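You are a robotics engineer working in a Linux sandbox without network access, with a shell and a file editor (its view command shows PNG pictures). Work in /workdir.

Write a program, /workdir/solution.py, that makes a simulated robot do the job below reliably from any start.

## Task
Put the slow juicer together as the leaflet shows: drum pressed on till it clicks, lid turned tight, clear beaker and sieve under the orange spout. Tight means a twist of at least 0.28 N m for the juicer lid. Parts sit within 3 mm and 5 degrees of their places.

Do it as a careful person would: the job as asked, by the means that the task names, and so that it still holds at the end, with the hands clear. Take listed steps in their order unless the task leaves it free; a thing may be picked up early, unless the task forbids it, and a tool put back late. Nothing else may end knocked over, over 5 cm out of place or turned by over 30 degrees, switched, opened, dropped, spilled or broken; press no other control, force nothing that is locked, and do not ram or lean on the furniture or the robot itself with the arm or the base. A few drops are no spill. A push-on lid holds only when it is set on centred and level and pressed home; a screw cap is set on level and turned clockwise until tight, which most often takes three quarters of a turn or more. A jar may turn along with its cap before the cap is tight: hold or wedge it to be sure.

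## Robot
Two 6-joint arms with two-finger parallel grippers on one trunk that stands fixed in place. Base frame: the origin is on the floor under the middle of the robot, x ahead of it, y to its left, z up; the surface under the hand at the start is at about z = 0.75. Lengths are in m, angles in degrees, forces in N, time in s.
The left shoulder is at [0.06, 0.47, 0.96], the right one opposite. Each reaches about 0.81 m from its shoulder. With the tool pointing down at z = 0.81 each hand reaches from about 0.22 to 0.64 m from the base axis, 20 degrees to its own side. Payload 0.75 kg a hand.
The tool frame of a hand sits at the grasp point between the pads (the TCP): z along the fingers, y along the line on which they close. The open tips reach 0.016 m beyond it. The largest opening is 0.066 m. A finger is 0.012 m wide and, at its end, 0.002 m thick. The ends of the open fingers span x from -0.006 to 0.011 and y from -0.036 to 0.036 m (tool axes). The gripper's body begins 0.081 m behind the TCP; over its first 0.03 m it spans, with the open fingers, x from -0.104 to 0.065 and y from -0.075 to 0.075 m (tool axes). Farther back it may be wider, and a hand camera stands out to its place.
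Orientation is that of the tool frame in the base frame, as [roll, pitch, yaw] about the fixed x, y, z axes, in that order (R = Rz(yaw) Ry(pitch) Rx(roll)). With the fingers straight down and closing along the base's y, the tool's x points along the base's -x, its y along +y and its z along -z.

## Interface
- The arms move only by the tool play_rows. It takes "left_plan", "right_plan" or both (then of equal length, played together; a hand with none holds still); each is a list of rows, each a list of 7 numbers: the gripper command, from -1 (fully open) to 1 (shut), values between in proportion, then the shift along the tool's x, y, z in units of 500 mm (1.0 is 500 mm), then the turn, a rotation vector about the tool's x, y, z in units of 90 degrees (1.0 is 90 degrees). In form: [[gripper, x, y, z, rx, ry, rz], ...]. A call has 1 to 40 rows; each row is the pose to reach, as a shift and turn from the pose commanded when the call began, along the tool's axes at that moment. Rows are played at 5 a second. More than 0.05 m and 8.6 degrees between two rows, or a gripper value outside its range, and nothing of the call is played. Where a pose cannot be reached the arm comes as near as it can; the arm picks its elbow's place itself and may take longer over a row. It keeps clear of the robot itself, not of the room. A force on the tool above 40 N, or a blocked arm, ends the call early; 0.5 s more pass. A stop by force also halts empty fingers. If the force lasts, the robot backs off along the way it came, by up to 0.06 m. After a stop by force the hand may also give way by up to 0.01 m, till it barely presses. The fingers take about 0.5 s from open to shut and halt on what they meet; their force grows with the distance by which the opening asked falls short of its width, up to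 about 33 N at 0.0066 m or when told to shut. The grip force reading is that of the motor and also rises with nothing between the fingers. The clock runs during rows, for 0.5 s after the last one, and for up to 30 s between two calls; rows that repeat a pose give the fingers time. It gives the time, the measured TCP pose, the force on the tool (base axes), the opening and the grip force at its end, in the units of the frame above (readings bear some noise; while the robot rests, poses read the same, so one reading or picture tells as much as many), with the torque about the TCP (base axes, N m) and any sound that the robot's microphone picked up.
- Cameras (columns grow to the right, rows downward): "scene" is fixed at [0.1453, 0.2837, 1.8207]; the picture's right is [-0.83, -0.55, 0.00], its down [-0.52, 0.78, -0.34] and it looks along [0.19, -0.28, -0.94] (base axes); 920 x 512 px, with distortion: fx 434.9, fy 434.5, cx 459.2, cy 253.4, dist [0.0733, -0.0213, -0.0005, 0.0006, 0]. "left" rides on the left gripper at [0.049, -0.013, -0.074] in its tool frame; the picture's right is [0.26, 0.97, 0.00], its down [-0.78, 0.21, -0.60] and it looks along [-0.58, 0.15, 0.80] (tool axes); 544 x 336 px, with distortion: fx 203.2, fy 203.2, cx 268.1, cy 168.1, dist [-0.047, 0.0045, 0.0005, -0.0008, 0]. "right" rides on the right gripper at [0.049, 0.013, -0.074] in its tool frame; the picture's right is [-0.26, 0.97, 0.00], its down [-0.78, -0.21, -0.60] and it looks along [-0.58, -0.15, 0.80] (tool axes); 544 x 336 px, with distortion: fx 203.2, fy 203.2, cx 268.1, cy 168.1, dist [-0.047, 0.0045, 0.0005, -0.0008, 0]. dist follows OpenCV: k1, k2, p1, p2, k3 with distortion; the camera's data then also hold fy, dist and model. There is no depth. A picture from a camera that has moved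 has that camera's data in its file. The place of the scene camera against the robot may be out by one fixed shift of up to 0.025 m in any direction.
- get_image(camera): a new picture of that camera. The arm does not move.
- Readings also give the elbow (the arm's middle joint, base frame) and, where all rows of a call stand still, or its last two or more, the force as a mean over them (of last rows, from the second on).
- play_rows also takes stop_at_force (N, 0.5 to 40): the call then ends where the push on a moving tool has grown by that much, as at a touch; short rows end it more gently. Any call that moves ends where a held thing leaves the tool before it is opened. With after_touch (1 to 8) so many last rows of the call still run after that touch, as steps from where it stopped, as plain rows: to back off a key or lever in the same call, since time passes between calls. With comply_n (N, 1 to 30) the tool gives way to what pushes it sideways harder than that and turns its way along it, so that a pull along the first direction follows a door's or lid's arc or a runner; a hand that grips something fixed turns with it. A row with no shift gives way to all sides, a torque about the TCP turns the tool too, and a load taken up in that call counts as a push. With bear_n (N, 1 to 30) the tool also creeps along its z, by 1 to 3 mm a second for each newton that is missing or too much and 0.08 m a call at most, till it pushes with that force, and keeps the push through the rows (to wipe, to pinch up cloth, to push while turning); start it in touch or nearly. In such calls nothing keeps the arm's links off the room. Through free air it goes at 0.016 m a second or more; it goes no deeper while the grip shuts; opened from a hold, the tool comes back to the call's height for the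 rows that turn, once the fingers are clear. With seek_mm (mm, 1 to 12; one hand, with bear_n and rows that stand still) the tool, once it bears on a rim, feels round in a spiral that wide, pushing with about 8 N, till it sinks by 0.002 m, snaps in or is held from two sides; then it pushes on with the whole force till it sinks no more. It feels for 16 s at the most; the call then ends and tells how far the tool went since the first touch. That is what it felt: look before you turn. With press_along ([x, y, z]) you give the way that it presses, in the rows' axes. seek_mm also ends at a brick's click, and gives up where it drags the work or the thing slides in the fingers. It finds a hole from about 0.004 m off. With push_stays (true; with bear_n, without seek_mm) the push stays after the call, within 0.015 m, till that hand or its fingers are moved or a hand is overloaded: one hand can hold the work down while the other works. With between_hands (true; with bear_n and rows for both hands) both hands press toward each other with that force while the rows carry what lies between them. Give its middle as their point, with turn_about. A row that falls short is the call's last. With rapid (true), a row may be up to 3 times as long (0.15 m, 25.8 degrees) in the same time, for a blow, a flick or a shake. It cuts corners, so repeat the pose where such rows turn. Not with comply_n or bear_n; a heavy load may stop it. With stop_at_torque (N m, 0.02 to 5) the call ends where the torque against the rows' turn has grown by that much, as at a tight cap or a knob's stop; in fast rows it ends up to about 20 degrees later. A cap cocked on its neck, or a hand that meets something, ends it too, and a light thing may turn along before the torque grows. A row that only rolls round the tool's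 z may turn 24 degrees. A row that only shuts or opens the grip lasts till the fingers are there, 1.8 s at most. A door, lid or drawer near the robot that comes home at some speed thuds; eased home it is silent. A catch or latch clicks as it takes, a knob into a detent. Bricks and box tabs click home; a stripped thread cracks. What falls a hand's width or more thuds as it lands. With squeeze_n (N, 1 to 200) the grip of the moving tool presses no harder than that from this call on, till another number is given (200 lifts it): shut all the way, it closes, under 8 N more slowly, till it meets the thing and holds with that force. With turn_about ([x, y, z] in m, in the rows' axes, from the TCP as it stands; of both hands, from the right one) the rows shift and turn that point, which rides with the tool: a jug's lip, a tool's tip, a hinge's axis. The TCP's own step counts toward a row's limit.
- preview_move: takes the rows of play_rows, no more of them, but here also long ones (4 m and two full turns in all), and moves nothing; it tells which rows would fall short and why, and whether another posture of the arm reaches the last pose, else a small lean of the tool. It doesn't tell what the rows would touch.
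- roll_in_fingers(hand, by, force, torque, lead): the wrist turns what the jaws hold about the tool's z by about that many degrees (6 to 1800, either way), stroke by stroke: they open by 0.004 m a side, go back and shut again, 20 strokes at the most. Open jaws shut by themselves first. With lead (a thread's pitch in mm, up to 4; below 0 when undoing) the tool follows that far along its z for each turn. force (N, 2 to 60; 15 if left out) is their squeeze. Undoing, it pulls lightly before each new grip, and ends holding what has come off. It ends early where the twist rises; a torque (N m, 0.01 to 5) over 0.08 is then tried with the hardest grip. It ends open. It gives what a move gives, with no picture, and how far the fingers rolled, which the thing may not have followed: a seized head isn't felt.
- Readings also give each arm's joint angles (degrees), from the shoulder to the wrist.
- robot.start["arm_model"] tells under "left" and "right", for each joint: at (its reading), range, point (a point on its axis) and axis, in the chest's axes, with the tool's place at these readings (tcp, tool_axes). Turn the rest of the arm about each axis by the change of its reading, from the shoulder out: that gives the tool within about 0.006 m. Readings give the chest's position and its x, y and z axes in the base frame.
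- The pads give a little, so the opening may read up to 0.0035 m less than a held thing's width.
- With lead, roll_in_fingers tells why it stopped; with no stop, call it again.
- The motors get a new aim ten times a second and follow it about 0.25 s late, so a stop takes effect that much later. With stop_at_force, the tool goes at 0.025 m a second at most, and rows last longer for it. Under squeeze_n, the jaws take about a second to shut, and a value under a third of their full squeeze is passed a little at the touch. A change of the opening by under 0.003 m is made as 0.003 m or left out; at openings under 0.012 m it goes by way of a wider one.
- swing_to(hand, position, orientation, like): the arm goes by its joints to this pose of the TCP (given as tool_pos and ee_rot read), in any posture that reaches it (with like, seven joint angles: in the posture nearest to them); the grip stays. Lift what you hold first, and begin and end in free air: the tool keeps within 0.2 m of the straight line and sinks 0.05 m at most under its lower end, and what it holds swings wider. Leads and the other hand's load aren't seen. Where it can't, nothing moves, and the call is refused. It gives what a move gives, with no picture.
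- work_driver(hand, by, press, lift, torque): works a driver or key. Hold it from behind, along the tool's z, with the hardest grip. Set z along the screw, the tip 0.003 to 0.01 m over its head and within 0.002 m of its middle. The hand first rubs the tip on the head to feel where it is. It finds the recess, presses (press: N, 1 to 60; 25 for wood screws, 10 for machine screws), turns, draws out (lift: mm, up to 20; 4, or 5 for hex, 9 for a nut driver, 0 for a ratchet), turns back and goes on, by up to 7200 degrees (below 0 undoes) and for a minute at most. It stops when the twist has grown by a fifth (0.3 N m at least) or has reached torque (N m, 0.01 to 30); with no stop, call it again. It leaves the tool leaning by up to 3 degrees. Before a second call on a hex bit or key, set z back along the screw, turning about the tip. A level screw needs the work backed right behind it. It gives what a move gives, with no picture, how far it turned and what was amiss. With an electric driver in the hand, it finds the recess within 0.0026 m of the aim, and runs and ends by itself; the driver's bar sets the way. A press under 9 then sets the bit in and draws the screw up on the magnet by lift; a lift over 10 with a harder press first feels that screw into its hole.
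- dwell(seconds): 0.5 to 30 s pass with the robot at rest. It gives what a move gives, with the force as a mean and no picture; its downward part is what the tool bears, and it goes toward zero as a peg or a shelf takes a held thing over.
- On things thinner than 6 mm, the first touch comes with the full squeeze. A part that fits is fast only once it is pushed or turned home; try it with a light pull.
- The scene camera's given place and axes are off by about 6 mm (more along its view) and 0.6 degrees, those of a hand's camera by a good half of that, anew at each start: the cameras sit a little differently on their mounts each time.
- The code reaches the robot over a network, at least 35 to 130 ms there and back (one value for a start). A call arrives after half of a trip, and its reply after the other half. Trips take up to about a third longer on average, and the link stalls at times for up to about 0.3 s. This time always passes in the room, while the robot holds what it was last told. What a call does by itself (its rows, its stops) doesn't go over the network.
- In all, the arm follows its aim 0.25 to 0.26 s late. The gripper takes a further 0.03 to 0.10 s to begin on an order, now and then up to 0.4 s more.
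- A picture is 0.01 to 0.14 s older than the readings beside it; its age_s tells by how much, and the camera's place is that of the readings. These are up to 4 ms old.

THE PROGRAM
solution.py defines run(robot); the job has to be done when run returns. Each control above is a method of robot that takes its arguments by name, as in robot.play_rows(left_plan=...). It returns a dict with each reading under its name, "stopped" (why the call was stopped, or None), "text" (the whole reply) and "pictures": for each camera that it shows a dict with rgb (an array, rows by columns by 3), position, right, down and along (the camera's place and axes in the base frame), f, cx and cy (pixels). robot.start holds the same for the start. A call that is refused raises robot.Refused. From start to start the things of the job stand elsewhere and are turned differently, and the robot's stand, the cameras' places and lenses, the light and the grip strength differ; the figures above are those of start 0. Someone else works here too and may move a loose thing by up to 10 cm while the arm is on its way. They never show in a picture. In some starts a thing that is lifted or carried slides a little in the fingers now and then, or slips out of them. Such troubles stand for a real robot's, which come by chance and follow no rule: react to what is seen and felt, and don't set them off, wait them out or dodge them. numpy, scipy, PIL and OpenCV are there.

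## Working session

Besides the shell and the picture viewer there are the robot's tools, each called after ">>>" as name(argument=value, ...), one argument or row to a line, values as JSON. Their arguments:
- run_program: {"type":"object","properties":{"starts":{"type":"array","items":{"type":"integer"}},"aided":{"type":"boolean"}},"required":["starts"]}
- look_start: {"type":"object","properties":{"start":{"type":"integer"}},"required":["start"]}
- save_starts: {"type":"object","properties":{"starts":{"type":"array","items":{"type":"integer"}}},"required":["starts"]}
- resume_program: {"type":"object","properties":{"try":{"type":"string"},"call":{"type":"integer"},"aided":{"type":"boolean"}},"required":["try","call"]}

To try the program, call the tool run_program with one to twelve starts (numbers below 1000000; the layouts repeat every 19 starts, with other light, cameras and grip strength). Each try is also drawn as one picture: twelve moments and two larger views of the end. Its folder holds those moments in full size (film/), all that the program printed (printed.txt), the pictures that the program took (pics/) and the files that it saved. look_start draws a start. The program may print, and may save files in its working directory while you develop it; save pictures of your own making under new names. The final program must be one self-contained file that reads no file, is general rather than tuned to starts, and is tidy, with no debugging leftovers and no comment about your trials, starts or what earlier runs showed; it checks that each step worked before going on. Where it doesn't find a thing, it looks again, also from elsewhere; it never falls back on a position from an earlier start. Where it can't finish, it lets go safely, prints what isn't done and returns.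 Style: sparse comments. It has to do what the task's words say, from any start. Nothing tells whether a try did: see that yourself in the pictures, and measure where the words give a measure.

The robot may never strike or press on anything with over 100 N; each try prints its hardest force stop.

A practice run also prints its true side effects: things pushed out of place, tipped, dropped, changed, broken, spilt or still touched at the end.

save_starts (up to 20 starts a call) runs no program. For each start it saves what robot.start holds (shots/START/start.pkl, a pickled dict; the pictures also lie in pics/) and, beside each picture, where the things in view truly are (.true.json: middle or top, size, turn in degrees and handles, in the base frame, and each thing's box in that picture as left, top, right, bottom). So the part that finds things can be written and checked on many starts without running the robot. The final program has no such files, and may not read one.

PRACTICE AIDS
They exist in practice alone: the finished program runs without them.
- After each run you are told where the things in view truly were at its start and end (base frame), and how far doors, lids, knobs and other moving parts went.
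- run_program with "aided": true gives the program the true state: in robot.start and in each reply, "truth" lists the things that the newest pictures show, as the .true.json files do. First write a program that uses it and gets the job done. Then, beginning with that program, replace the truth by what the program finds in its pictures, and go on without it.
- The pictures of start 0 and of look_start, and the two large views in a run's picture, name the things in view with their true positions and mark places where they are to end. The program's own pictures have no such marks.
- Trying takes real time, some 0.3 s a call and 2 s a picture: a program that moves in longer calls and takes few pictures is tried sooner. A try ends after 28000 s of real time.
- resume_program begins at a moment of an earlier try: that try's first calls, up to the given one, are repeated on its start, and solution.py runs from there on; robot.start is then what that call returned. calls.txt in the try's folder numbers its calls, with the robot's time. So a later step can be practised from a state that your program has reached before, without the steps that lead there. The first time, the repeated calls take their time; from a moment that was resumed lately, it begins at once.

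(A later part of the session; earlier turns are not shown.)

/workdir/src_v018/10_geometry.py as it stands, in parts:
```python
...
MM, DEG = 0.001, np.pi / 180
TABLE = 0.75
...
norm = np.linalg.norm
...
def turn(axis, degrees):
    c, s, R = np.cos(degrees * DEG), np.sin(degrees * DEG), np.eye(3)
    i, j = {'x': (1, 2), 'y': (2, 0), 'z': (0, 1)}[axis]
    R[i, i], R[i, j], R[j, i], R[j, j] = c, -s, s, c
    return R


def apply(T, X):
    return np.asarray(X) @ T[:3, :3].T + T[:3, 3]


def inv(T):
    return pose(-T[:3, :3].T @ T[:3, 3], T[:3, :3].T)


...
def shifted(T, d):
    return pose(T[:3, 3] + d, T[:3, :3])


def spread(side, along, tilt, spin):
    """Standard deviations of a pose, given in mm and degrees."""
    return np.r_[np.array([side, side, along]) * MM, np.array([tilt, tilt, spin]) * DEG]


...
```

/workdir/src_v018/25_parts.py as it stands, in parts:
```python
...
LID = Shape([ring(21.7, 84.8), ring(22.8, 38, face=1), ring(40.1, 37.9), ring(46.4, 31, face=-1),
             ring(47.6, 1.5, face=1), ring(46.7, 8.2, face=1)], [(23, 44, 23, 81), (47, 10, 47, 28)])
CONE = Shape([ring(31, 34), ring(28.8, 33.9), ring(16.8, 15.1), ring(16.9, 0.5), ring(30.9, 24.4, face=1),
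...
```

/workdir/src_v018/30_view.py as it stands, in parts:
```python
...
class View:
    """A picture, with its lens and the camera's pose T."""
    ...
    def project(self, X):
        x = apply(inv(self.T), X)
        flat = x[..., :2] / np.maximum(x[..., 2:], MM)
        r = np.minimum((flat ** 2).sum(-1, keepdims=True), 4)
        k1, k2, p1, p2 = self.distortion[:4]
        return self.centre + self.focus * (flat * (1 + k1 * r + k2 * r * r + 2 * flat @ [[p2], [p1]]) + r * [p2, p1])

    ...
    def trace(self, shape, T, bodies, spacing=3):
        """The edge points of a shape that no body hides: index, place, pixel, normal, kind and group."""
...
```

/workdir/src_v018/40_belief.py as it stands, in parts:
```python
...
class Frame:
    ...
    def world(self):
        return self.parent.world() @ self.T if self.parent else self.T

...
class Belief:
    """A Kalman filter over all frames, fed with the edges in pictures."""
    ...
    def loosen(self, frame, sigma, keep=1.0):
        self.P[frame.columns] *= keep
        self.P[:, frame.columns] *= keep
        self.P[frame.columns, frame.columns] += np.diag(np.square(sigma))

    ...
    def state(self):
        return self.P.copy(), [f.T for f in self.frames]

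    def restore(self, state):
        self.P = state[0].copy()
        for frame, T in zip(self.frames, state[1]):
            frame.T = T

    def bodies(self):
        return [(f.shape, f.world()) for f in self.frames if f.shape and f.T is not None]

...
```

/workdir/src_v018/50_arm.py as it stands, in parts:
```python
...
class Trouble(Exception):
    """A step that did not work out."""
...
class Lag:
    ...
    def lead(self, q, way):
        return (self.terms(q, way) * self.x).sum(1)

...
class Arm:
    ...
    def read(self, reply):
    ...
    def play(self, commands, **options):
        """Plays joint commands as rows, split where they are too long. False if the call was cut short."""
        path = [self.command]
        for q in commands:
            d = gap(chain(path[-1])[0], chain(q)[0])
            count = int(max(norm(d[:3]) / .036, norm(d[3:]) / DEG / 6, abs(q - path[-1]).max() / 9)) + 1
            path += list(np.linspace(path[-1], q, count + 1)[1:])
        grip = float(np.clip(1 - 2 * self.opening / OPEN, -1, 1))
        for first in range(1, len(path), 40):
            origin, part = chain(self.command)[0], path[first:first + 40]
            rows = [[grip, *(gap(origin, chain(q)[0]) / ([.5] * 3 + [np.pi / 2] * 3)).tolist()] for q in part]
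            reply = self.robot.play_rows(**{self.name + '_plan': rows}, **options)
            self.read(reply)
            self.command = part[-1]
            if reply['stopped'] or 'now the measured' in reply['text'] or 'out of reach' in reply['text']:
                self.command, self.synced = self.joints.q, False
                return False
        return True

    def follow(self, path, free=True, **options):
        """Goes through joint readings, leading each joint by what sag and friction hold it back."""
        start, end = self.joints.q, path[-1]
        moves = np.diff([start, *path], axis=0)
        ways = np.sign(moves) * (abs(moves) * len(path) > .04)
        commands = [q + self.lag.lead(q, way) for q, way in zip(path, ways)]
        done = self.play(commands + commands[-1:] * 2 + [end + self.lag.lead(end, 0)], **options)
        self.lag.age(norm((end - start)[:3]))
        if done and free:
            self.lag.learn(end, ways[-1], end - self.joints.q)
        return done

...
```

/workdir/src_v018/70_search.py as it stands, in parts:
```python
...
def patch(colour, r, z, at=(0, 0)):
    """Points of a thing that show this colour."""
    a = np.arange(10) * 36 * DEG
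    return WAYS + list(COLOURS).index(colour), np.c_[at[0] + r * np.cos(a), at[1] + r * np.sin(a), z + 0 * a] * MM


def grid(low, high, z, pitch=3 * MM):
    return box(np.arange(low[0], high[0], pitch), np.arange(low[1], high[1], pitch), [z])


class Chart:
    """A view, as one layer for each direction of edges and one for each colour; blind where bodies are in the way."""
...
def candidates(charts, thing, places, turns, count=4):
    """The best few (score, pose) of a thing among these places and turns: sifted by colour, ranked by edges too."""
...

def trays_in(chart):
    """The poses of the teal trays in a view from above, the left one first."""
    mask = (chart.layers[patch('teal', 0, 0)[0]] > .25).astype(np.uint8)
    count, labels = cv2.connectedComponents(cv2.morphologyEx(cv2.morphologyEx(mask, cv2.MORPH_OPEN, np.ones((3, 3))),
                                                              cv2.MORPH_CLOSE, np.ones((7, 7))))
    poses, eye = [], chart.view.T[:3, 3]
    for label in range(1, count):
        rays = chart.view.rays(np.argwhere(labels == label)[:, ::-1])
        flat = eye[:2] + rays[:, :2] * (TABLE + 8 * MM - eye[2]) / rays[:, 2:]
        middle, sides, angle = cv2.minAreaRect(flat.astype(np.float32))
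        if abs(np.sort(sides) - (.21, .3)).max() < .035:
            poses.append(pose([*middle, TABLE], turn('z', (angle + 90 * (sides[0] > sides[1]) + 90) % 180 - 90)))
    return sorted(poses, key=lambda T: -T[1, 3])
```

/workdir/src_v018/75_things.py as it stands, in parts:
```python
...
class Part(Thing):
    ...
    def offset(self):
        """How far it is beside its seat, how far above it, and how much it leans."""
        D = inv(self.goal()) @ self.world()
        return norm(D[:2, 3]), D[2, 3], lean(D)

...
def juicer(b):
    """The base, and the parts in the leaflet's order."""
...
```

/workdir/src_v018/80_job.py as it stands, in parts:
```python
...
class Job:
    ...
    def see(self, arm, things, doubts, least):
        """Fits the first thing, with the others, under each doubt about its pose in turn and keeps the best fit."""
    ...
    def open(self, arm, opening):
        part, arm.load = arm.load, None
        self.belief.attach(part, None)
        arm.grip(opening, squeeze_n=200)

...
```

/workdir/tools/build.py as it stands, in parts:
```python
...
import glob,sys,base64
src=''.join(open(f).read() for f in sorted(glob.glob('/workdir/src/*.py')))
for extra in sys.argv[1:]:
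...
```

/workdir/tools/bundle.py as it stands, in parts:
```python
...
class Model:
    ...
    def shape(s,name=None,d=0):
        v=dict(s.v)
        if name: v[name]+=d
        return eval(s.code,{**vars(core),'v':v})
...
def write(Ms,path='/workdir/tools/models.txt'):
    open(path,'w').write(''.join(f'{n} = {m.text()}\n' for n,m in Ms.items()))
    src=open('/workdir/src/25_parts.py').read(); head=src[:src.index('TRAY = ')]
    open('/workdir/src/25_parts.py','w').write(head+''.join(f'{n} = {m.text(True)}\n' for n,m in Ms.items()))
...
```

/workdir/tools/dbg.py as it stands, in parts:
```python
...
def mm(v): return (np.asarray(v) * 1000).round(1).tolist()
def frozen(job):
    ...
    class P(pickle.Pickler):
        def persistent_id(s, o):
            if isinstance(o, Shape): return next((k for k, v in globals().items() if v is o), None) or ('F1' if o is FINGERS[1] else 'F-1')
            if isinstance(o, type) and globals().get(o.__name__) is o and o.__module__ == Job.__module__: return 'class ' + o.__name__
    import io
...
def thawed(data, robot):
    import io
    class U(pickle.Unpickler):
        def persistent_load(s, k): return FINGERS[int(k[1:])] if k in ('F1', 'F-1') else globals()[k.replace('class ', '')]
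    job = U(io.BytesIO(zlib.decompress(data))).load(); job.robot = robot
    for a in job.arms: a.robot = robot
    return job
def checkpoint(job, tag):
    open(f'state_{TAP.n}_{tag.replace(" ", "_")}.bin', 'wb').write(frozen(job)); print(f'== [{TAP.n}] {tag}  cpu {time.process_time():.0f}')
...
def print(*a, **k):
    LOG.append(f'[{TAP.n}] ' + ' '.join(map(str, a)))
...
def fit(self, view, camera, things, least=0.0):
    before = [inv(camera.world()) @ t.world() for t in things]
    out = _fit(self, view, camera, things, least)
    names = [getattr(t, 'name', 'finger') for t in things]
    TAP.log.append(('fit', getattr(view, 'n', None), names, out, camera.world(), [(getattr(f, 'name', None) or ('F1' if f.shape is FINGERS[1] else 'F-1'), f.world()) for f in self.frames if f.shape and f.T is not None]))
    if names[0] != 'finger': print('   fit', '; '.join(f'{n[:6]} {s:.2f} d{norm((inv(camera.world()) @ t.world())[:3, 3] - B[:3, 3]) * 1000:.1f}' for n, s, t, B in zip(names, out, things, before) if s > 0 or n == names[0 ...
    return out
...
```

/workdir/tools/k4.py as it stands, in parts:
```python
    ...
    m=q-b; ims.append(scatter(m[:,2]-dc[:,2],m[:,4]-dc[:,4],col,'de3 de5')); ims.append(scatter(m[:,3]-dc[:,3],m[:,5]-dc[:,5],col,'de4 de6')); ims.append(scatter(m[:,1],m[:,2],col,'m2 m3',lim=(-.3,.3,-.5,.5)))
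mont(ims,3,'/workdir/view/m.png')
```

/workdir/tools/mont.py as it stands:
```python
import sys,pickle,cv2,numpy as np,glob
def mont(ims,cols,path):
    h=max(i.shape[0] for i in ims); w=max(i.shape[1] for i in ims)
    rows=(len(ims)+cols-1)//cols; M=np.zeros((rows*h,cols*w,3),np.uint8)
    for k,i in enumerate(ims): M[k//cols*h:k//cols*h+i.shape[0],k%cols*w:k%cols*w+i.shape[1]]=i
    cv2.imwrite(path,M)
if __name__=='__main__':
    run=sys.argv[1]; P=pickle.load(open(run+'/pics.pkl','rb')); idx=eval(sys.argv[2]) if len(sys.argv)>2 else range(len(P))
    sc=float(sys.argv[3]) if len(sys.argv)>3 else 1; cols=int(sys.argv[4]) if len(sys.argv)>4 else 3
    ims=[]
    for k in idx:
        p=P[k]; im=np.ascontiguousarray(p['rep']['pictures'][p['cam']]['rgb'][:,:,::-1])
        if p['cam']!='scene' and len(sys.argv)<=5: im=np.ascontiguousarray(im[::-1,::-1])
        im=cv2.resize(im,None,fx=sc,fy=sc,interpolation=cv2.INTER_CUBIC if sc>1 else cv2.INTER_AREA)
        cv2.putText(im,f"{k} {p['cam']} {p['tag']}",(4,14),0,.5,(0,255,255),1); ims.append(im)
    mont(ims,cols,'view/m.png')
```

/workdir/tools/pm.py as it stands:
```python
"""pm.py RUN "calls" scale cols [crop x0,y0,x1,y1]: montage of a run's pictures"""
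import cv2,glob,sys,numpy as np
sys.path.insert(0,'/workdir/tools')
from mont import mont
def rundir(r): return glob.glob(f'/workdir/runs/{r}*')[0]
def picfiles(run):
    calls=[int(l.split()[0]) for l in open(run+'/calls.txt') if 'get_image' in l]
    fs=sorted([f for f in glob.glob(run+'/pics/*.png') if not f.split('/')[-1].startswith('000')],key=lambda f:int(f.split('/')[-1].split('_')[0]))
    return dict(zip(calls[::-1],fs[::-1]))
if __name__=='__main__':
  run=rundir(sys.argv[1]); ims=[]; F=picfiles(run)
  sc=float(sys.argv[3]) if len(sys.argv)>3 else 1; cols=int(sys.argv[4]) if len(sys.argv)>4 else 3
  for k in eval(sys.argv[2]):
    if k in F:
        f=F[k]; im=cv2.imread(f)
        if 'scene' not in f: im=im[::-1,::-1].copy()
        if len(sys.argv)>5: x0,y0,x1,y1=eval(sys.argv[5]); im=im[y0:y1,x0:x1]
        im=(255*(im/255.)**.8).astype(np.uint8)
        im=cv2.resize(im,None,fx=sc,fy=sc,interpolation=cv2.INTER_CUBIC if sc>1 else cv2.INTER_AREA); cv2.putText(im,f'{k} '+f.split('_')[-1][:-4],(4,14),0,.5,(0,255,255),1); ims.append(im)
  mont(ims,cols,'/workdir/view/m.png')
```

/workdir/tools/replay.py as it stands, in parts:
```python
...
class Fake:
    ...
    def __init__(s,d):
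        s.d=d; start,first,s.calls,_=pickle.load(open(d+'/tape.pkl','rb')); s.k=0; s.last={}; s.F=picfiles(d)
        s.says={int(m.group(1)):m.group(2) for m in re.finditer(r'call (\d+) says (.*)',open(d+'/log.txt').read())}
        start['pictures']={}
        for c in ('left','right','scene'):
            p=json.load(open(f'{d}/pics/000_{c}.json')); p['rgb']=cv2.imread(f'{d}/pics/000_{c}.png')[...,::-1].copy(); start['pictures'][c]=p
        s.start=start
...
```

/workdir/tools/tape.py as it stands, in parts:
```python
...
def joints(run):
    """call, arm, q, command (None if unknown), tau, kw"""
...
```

```bash
cd /workdir && cat > tools/cases.py <<'EOF'
"""load see() cases with the current src"""
import glob,pickle,sys,cv2,os
os.environ.setdefault('OMP_NUM_THREADS','1')
sys.path.insert(0,'/workdir/tools')
from pm import picfiles
G={'__name__':'sol'}
exec(''.join(open(f).read() for f in sorted(glob.glob('/workdir/src/*.py'))),G)
_d=open('/workdir/tools/dbg.py').read()
exec('import pickle,zlib\n'+_d[_d.index('def mm('):_d.index('def checkpoint')],G)
globals().update({k:v for k,v in G.items() if not k.startswith('__')})
np.set_printoptions(precision=2,suppress=True,linewidth=200)
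class Case:
    def __init__(s,d,c,pics,F): s.__dict__.update(c); s.d=d; s.tag=d.split('start')[-1]; s.pic=pics; s.file=F
    def load(s):
        job=thawed(s.job,None); arm=[a for a in job.arms if a.name==s.arm][0]
        view=View(dict(s.pic[s.arm],rgb=cv2.imread(s.file)[...,::-1].copy())); view.T=arm.camera.world(); arm.look=lambda:view
        by={t.name:t for t in job.things}
        return job,arm,view,[by[n] for n in s.things]
def cases(pat,who=None,first=None):
    for f in sorted(glob.glob(f'/workdir/runs/{pat}*/cases.pkl')):
        d=os.path.dirname(f); _,n0,calls,_=pickle.load(open(d+'/tape.pkl','rb')); F=picfiles(d)
        for c in pickle.load(open(f,'rb')):
            if (who is None or c['who'] in who) and (first is None or c['things'][0] in first): yield Case(d,c,calls[c['n']-1-n0][3],F[c['n']])
def draw(view,job,things,scale=2.5,crop=None):
    im=cv2.resize((255*(view.rgb[...,::-1]/255.)**.8).astype(np.uint8),None,fx=scale,fy=scale,interpolation=cv2.INTER_CUBIC); B=job.belief.bodies()
    for k,t in enumerate(things):
        for p in view.trace(t.shape,t.world(),B)[2]: cv2.circle(im,tuple(((p+.5)*scale-.5).round().astype(int)),1,[(0,0,255),(0,255,255),(255,0,0),(255,0,255)][min(k,1)],-1)
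    if crop:
        c=(view.project(apply(things[0].world(),things[0].shape.middle))*scale).astype(int); h=int(crop*scale)
        im=cv2.copyMakeBorder(im,h,h,h,h,0)[c[1]:c[1]+2*h,c[0]:c[0]+2*h]
    return im[::-1,::-1].copy()
EOF
cat > /tmp/e1.py <<'EOF'
import sys; sys.path.insert(0,'/workdir/tools')
from cases import *
from collections import defaultdict
rng=np.random.default_rng(0); R=defaultdict(lambda:defaultdict(list))
for c in cases('019',('check',)):
    job,arm,view,things=c.load(); p=things[0]; b=job.belief; s0=b.state(); b.loosen(p,spread(.5,.3,.2,1)); sh=b.fit(view,arm.camera,[p])[0]; T=p.world(); cam=arm.camera.world()
    if sh<.3: continue
    R[p.name]['true'].append(sh)
    for dist in (12,25,50):
        b.restore(s0); a=rng.uniform(0,6.28); p.T=shifted(p.T,dist*MM*np.array([np.cos(a),np.sin(a),0])); s1=b.state(); best=(-1,)
        for k,dd in enumerate((spread(.5,.3,.2,1),spread(7,.3,.2,8))):
            b.restore(s1); b.loosen(p,dd); s=b.fit(view,arm.camera,[p])[0]-.05*k
            e=norm((inv(arm.camera.world())@p.world())[:3,3]-(inv(cam)@T)[:3,3]); best=max(best,(s,e))
        R[p.name][dist].append(best)
for n,r in R.items():
    print(f"{n:13s} true {min(r['true']):.2f}-{np.median(r['true']):.2f}",*[f"| {d}: ok {sum(e<.003 for s,e in r[d])}/{len(r[d])} false max {sorted([round(s,2) for s,e in r[d] if e>=.003])[-2:]}" for d in (12,25,50)])
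EOF
cat > /tmp/e2.py <<'EOF'
import sys; sys.path.insert(0,'/workdir/tools')
from cases import *
from collections import defaultdict
R=defaultdict(list)
for c in cases('019',('seated',)):
    job,arm,view,things=c.load(); p=things[0]; b=job.belief; s0=b.state(); row=[]
    for dd in (spread(.3,.3,.3,.3),spread(3,5,5,4)):
        b.restore(s0); b.loosen(p,dd); s=b.fit(view,arm.camera,things)[0]; a,h,l=p.offset(); row+=[s,a*1000,h*1000,l]
    R[p.name].append(row)
for n,r in R.items():
    r=np.array(r); print(f'{n:13s} tight share {r[:,0].min():.2f}-{np.median(r[:,0]):.2f} gain max {(r[:,4]-r[:,0]).max():.2f} | tight aside {r[:,1].max():.1f} h {r[:,2].min():.1f}..{r[:,2].max():.1f} lean {r[:,3].max():.1f} | loose aside {r[:,5].max():.1f} h {r[:,6].min():.1f}..{r[:,6].max():.1f} lean {r[:,7].max():.1f}')
EOF
python3 /tmp/e1.py > /tmp/o1.txt 2>&1 & python3 /tmp/e2.py; wait; cat /tmp/o1.txt
```

```text
clear beaker  tight share 0.47-0.61 gain max 0.00 | tight aside 1.1 h -0.6..0.5 lean 0.4 | loose aside 1.2 h -0.9..0.5 lean 0.5
black beaker  tight share 0.64-0.73 gain max 0.01 | tight aside 1.5 h 0.7..1.2 lean 1.4 | loose aside 1.5 h 0.9..1.7 lean 1.5
sieve         tight share 0.69-0.80 gain max 0.00 | tight aside 1.3 h -0.9..-0.3 lean 0.4 | loose aside 1.3 h -1.3..-0.4 lean 0.5
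drum          tight share 0.54-0.68 gain max 0.00 | tight aside 1.2 h 0.1..1.0 lean 0.5 | loose aside 1.2 h 0.1..1.2 lean 0.6
seal          tight share 0.40-0.84 gain max 0.03 | tight aside 0.5 h -0.2..0.2 lean 0.4 | loose aside 5.5 h -0.1..5.2 lean 8.2
cage          tight share 0.66-0.73 gain max 0.00 | tight aside 1.1 h -0.4..0.6 lean 0.5 | loose aside 1.2 h -0.4..0.8 lean 0.6
strainer      tight share 0.61-0.69 gain max 0.00 | tight aside 1.4 h -0.4..0.3 lean 0.7 | loose aside 1.8 h -0.5..0.7 lean 1.0
auger         tight share 0.56-0.69 gain max 0.08 | tight aside 1.7 h -0.4..0.2 lean 1.0 | loose aside 2.7 h -4.1..0.4 lean 4.8
lid           tight share 0.46-0.52 gain max 0.01 | tight aside 1.3 h -0.7..-0.1 lean 0.7 | loose aside 2.0 h -1.4..-0.4 lean 0.8
feed cone     tight share 0.62-0.73 gain max 0.00 | tight aside 1.2 h -0.3..0.5 lean 0.6 | loose aside 1.2 h -0.4..0.6 lean 0.6
pusher        tight share 0.47-0.58 gain max 0.11 | tight aside 1.5 h -0.5..0.5 lean 1.0 | loose aside 4.2 h -2.0..1.0 lean 7.1
clear beaker  true 0.43-0.60 | 12: ok 23/23 false max [] | 25: ok 12/23 false max [np.float64(0.23), np.float64(0.31)] | 50: ok 0/23 false max [np.float64(0.21), np.float64(0.23)]
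black beaker  true 0.66-0.75 | 12: ok 18/18 false max [] | 25: ok 12/18 false max [np.float64(0.29), np.float64(0.42)] | 50: ok 0/18 false max [np.float64(0.3), np.float64(0.32)]
sieve         true 0.67-0.79 | 12: ok 18/18 false max [] | 25: ok 10/18 false max [np.float64(0.37), np.float64(0.4)] | 50: ok 0/18 false max [np.float64(0.36), np.float64(0.36)]
drum          true 0.55-0.68 | 12: ok 18/18 false max [] | 25: ok 14/18 false max [np.float64(0.2), np.float64(0.27)] | 50: ok 0/18 false max [np.float64(0.23), np.float64(0.25)]
seal          true 0.81-0.88 | 12: ok 29/31 false max [np.float64(0.41), np.float64(0.44)] | 25: ok 0/31 false max [np.float64(0.34), np.float64(0.34)] | 50: ok 0/31 false max [np.float64(0.37), np.float64(0.48)]
cage          true 0.70-0.80 | 12: ok 26/26 false max [] | 25: ok 19/26 false max [np.float64(0.5), np.float64(0.53)] | 50: ok 0/26 false max [np.float64(0.33), np.float64(0.38)]
strainer      true 0.73-0.80 | 12: ok 18/18 false max [] | 25: ok 11/18 false max [np.float64(0.34), np.float64(0.35)] | 50: ok 0/18 false max [np.float64(0.28), np.float64(0.32)]
auger         true 0.59-0.68 | 12: ok 17/18 false max [np.float64(0.51)] | 25: ok 3/18 false max [np.float64(0.35), np.float64(0.51)] | 50: ok 0/18 false max [np.float64(0.33), np.float64(0.34)]
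lid           true 0.50-0.61 | 12: ok 18/18 false max [] | 25: ok 17/18 false max [np.float64(0.25)] | 50: ok 0/18 false max [np.float64(0.29), np.float64(0.33)]
feed cone     true 0.70-0.82 | 12: ok 16/16 false max [] | 25: ok 12/16 false max [np.float64(0.34), np.float64(0.41)] | 50: ok 0/16 false max [np.float64(0.26), np.float64(0.3)]
pusher        true 0.56-0.82 | 12: ok 19/20 false max [np.float64(0.61)] | 25: ok 7/20 false max [np.float64(0.39), np.float64(0.51)] | 50: ok 0/20 false max [np.float64(0.35), np.float64(0.36)]
```

```bash
cd /workdir && cat > /tmp/e3.py <<'EOF'
import sys; sys.path.insert(0,'/workdir/tools')
from cases import *
from mont import mont
ims=[]
for c in cases('019_start3[12]',('seated',),('auger','pusher')):
    job,arm,view,things=c.load(); p=things[0]; b=job.belief
    b.loosen(p,spread(.3,.3,.3,.3)); s=b.fit(view,arm.camera,things)[0]
    if len(ims)<8 and c.n in (358,500,463,355,356,357,354) or len(ims)<0:
        for th in ([p],):
            im=draw(view,job,th,5,45); cv2.putText(im,f'{c.tag} {c.n} {s:.2f}',(4,14),0,.5,(0,255,255),1); ims.append(im)
mont(ims,3,'/workdir/view/m.png')
EOF
python3 /tmp/e3.py
```

```text
(no output)
```

View /workdir/view/m.png

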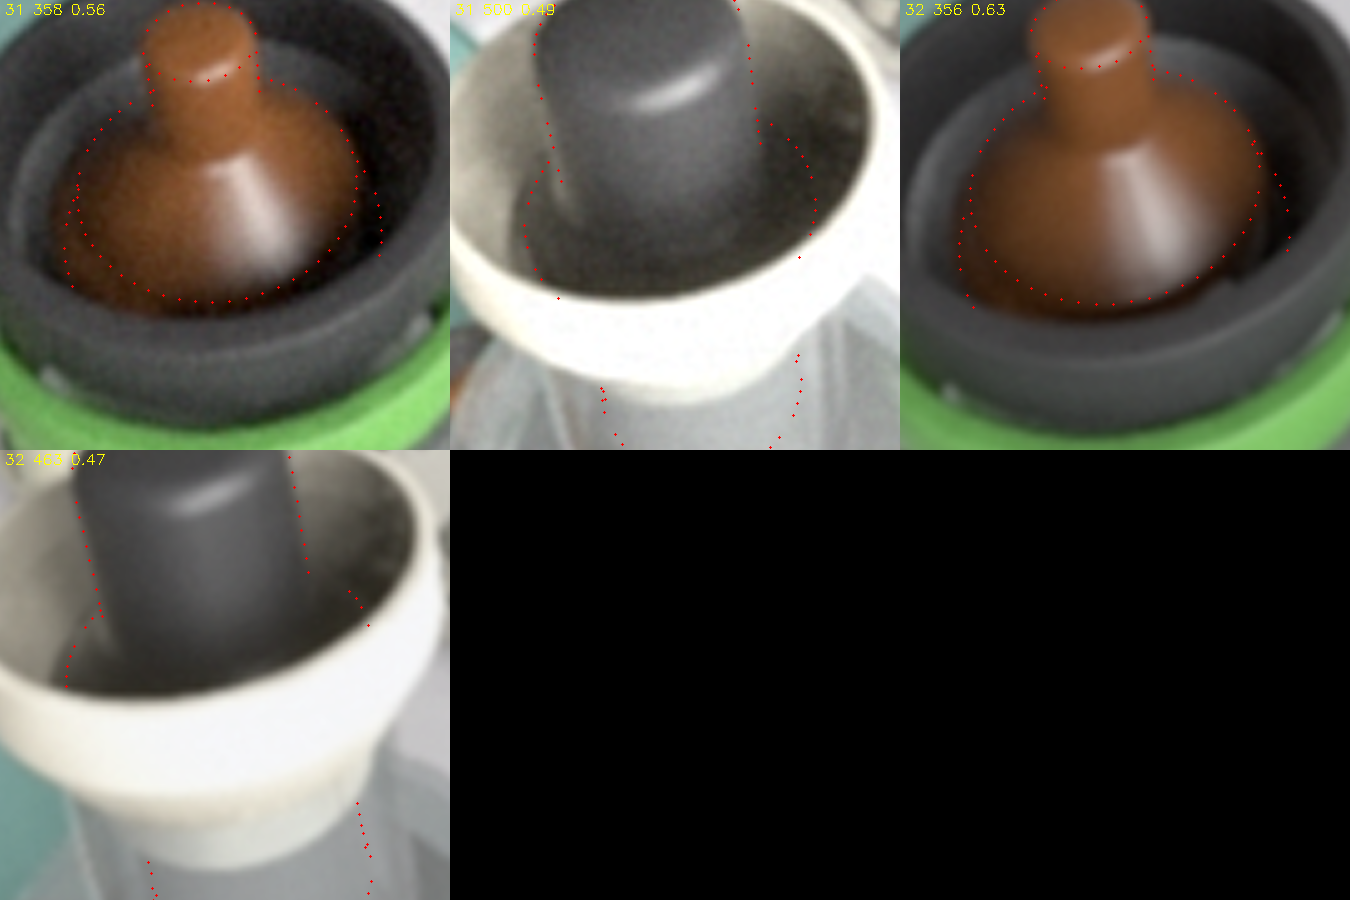

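```bash
cd /workdir && cat > /tmp/e3.py <<'EOF'
import sys; sys.path.insert(0,'/workdir/tools')
from cases import *
from mont import mont
ims=[]
for nm in ('pusher','auger'):
  for c in list(cases('019_start3[27]',('check','watch'),(nm,))):
    if c.who=='watch' and len(c.things)>1: continue
    job,arm,view,things=c.load(); p=things[0]; b=job.belief
    b.loosen(p,spread(1,1,1,1)); s=b.fit(view,arm.camera,things)[0]
    if p.offset()[0]>.05:
        im=draw(view,job,[p],3,60); cv2.putText(im,f'{c.tag} {c.n} {s:.2f}',(4,14),0,.5,(0,255,255),1); ims.append(im)
mont(ims[:6]+ims[-6:],4,'/workdir/view/m.png')
EOF
python3 /tmp/e3.py
```

```text
(no output)
```

View /workdir/view/m.png

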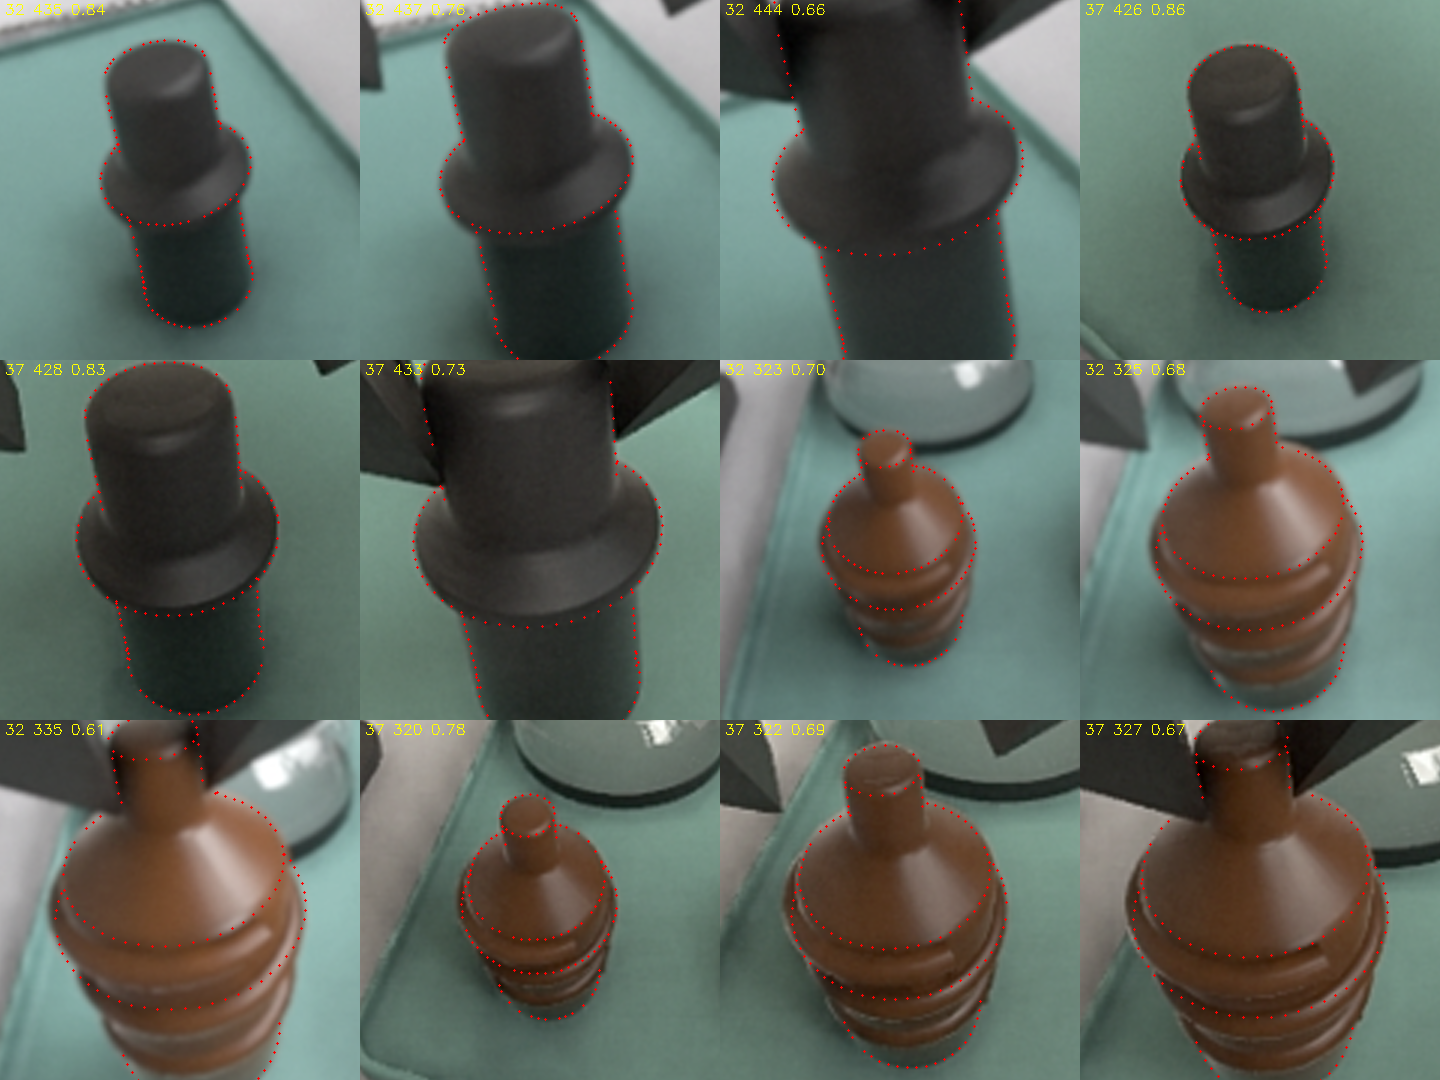

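```bash
cd /workdir && cat > tools/twists.py <<'EOF'
import re,sys,glob,numpy as np
for d in sorted(sum((glob.glob(f'runs/{r}*') for r in sys.argv[1:]),[])):
    out=[];low=[]
    L=open(d+'/log.txt').read().split('\n')
    for i,l in enumerate(L):
        m=re.search(r'screw \[(.*)\] F \[(.*)\] T \[(.*)\] w (.*)',l)
        if m: out.append(f"{eval(m.group(3))[2]:.2f}")
        if 'held' in l and out and 'tight' not in out: out.append('|')
        if 'is tight' in l: out.append('tight')
        if ' watch ' in l:
            s=[float(x) for x in re.findall(r' (\d\.\d\d) d',L[i-1])]; low.append(max(s[1:]+[0]))
    print(d[-2:],' '.join(out),' host min',min(low+[9]))
EOF
python3 tools/twists.py 018 019
```

```text
26 0.05 0.12 0.15 0.10 0.13 0.11 | 0.11 0.15 0.17 0.26 0.27 0.36 1.19 0.80 tight  host min 0.5
29 0.13 0.08 0.12 0.12 0.18 0.13 | 0.15 0.15 0.22 0.26 0.37 0.35 1.10 0.75 tight  host min 0.52
30 0.12 0.14 0.10 0.17 | 0.17 0.17 0.10 0.10 0.17 0.29 0.39 0.42 1.35 0.94 tight  host min 0.39
31 0.11 0.14 0.13 0.13 0.16 | 0.14 0.17 0.14 0.20 0.26 0.39 0.34 0.81 0.55 1.01 tight  host min 0.31
32 0.10 0.10 0.13 0.13 0.15 0.12 | 0.14 0.13 0.20 0.26 0.32 0.33 1.17 0.70 tight  host min 0.3
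33 0.11 0.08 0.14 0.11 0.11 | 0.10 0.15 0.11 0.16 0.22 0.30 0.32 0.95 0.62 0.82 tight  host min 0.31
34   host min 9
35   host min 0.49
36 0.11 0.09 0.12 0.14 0.21 | 0.08 0.13 0.00 0.19 0.20 0.31 0.38 0.55 1.00 0.88 tight  host min 0.35
37 0.14 0.10 0.13 0.17 0.18 | 0.10 0.12 0.09 0.14 0.20 0.31 0.38 0.73 0.49 0.99 tight  host min 0.4
38 0.11 0.11 0.16 0.17 0.13 0.12 | 0.17 0.13 0.25 0.31 0.36 0.83 0.70 tight  host min 0.45
```

```bash
cd /workdir && python3 - <<'EOF'
import re
def sub(path,old,new,count=1):
    s=open(path).read(); assert s.count(old)>=1,(path,old); open(path,'w').write(s.replace(old,new,count))
# parts
sub('src/25_parts.py',"[(23, 44, 23, 81), (47, 10, 47, 28)])","[(23, 44, 23, 81), (47, 10, 47, 28)],\n            [[(21.5, 42), (21.5, 83)]])")
# arm
sub('src/50_arm.py',"""            if reply['stopped'] or 'now the measured' in reply['text'] or 'out of reach' in reply['text']:
                self.command, self.synced = self.joints.q, False
                return False
        return True
""","""            cut = reply['stopped'] or 'now the measured' in reply['text'] or 'out of reach' in reply['text']
            if cut:
                self.command, self.synced = self.joints.q + self.lag.lead(self.joints.q, 0), False
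            if self.load and ('left the tool' in reply['text'] or self.width < self.load.width - 10 * MM):
                self.load.lose()
                self.load = None
                raise Trouble('it slipped out of the fingers')
            if cut:
                return False
        return True
""")
sub('src/50_arm.py',"if done and free:","if done and free and self.synced:")
# search
sub('src/70_search.py','''def trays_in(chart):
    """The poses of the teal trays in a view from above, the left one first."""
    mask = (chart.layers[patch('teal', 0, 0)[0]] > .25).astype(np.uint8)
    count, labels = cv2.connectedComponents(cv2.morphologyEx(cv2.morphologyEx(mask, cv2.MORPH_OPEN, np.ones((3, 3))),
                                                              cv2.MORPH_CLOSE, np.ones((7, 7))))
    poses, eye = [], chart.view.T[:3, 3]
    for label in range(1, count):
        rays = chart.view.rays(np.argwhere(labels == label)[:, ::-1])
''','''def trays_in(charts):
    """The poses of the teal trays in pictures from one place above them, the left one first."""
    masks = [(chart.layers[patch('teal', 0, 0)[0]] > .25).astype(np.uint8) for chart in charts]
    mask = np.max([cv2.morphologyEx(mask, cv2.MORPH_OPEN, np.ones((3, 3))) for mask in masks], axis=0)
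    count, labels = cv2.connectedComponents(cv2.morphologyEx(mask, cv2.MORPH_CLOSE, np.ones((7, 7))))
    poses, view = [], charts[0].view
    for label in range(1, count):
        rays, eye = view.rays(np.argwhere(labels == label)[:, ::-1]), view.T[:3, 3]
''')
EOF
cat > /tmp/e4.py <<'EOF'
import sys; sys.path.insert(0,'/workdir/tools')
from cases import *
import json
def chart(f):
    p=json.load(open(f[:-4]+'.json')) if os.path.exists(f[:-4]+'.json') else json.load(open(os.path.dirname(f)+'/000_scene.json'))
    if 'position' not in p: p=json.load(open(os.path.dirname(f)+'/000_scene.json'))
    return Chart(View(dict(p,rgb=cv2.imread(f)[...,::-1].copy())))
base=juicer(Belief())[0]
def show(cs):
    t=trays_in(cs); b=candidates(cs[-1:],base,grid((.25,-.3),(.8,.3),TABLE,4*MM),[turn('z',a) for a in range(-45,46,3)])
    return str([mm(T[:2,3]) for T in t])+' base '+str([round(float(s),2) for s,_ in b[:2]])
for d in sorted(glob.glob('/workdir/runs/01[79]*')):
    fs=sorted(glob.glob(d+'/pics/*scene.png')); cs=[chart(f) for f in fs[:2]]
    print(d[-2:],show(cs[:1]),'|',show(cs))
for d in sorted(glob.glob('/workdir/shots/*')):
    print(d[-2:],show([Chart(View(pickle.load(open(d+'/start.pkl','rb'))['pictures']['scene']))]))
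EOF
python3 /tmp/e4.py
```

```text
19 [[420.1, 415.7]] base [0.61, 0.24] | [[420.2, 415.8], [412.8, -269.4]] base [0.65, 0.24]
20 [[510.2, 354.8]] base [0.59, 0.23] | [[510.2, 354.9], [487.5, -274.2]] base [0.6, 0.23]
21 [[432.3, 324.6]] base [0.55, 0.3] | [[432.2, 321.7], [431.0, -325.0]] base [0.64, 0.24]
22 [[407.9, 334.0], [401.4, -285.6]] base [0.57, 0.34] | [[408.2, 334.1], [401.3, -285.3]] base [0.74, 0.28]
23 [[377.4, 319.7], [380.1, -321.4]] base [0.41, 0.25] | [[377.4, 319.6], [379.9, -321.3]] base [0.53, 0.22]
24 [[441.8, 298.6], [429.7, -316.6]] base [0.63, 0.29] | [[442.0, 298.6], [429.9, -316.3]] base [0.73, 0.25]
25 [[472.8, 296.8], [476.9, -337.9]] base [0.65, 0.27] | [[472.8, 296.9], [476.9, -338.0]] base [0.68, 0.25]
26 [[424.7, 252.5], [431.3, -389.2]] base [0.67, 0.32] | [[424.8, 252.6], [431.3, -389.3]] base [0.72, 0.33]
27 [[350.0, -299.3]] base [0.42, 0.27] | [[340.6, 328.7], [350.0, -299.2]] base [0.7, 0.27]
28 [[508.8, 280.5], [490.1, -336.9]] base [0.6, 0.24] | [[508.8, 280.5], [490.1, -336.9]] base [0.66, 0.25]
29 [[501.6, 268.8]] base [0.62, 0.28] | [[501.7, 269.3], [503.4, -361.5]] base [0.69, 0.27]
30 [[497.5, 370.6]] base [0.66, 0.26] | [[497.5, 370.8], [489.1, -250.0]] base [0.67, 0.24]
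31 [[405.6, 363.2], [394.6, -268.3]] base [0.33, 0.25] | [[405.6, 362.8], [394.5, -268.5]] base [0.61, 0.26]
32 [[425.8, 362.3], [418.7, -263.5]] base [0.64, 0.28] | [[425.8, 362.4], [418.7, -263.5]] base [0.69, 0.28]
33 [] base [0.55, 0.28] | [[389.7, 378.1], [388.1, -277.7]] base [0.7, 0.23]
34 [[455.9, 320.3]] base [0.43, 0.28] | [[455.9, 318.4]] base [0.57, 0.28]
35 [[339.5, 277.7], [344.6, -379.4]] base [0.54, 0.25] | [[339.4, 277.7], [344.9, -379.7]] base [0.7, 0.24]
36 [[374.4, 372.5]] base [0.58, 0.27] | [[374.4, 372.5], [392.3, -244.3]] base [0.68, 0.27]
37 [[382.1, 391.5], [399.5, -273.1]] base [0.49, 0.31] | [[382.1, 390.9], [399.3, -273.1]] base [0.66, 0.28]
38 [[455.2, 404.5]] base [0.6, 0.27] | [[455.2, 404.5], [451.8, -283.1]] base [0.73, 0.29]
/0 [[416.7, 398.5], [407.0, -284.5]] base [0.57, 0.3]
/1 [[495.5, 377.1], [477.2, -259.4]] base [0.62, 0.26]
10 [[492.3, 276.2], [502.6, -362.9]] base [0.63, 0.25]
11 [[496.9, 388.3], [491.7, -242.1]] base [0.62, 0.28]
12 [] base [0.4, 0.28]
13 [[428.6, 354.5], [414.2, -259.4]] base [0.65, 0.27]
14 [[376.6, 395.9]] base [0.55, 0.27]
15 [[429.0, 311.9]] base [0.61, 0.25]
16 [[332.6, 260.1]] base [0.26, 0.24]
17 [[398.6, 369.6]] base [0.57, 0.28]
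18 [[383.4, 373.7], [393.3, -277.1]] base [0.28, 0.27]
/2 [[409.7, 293.9], [414.4, -345.0]] base [0.38, 0.27]
/3 [[418.2, 318.8], [404.3, -315.4]] base [0.32, 0.22]
/4 [[375.6, 321.9], [402.6, -314.0]] base [0.49, 0.25]
/5 [[457.5, 283.2], [453.5, -336.3]] base [0.57, 0.27]
/6 [[495.6, 268.8], [501.0, -357.8]] base [0.54, 0.23]
/7 [[445.0, 247.1], [453.5, -393.6]] base [0.64, 0.24]
/8 [[332.1, 317.0], [356.1, -301.0]] base [0.49, 0.28]
/9 [[490.3, 296.8], [473.6, -317.4]] base [0.68, 0.3]
```

```bash
cd /workdir && cat > /tmp/e5.py <<'EOF'
exec(open('/tmp/e4.py').read().split('base=juicer')[0])
from mont import mont
fs=sorted(glob.glob('/workdir/runs/019_start34/pics/*scene.png')); cs=[chart(f) for f in fs[:2]]
ims=[]
for c in cs:
    ims+= [cv2.resize(x[120:430,230:600],None,fx=2,fy=2,interpolation=cv2.INTER_NEAREST) for x in (c.view.rgb[...,::-1],cv2.cvtColor((c.layers[8]*255).astype(np.uint8),cv2.COLOR_GRAY2BGR))]
mont(ims,2,'/workdir/view/m.png')
rgb=cs[1].view.rgb.astype(float)+8
low, high = np.percentile(rgb.sum(2), (80, 95)); white = np.median(rgb[(rgb.sum(2) >= low) & (rgb.sum(2) <= high)], axis=0); print(white)
for v,u in ((235,505),(205,548),(330,385),(385,320)): print(np.log(rgb[v-2:v+3,u-2:u+3].mean((0,1))/white)@np.array([[1 / 3, 1, -.5], [1 / 3, -1, -.5], [1 / 3, 0, 1]]))
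EOF
python3 /tmp/e5.py
```

```text
[208. 218. 221.]
[-1.08 -0.26  0.07]
[-0.95 -0.27  0.09]
[-0.34 -0.27  0.1 ]
[-0.42 -0.04 -0.01]
```

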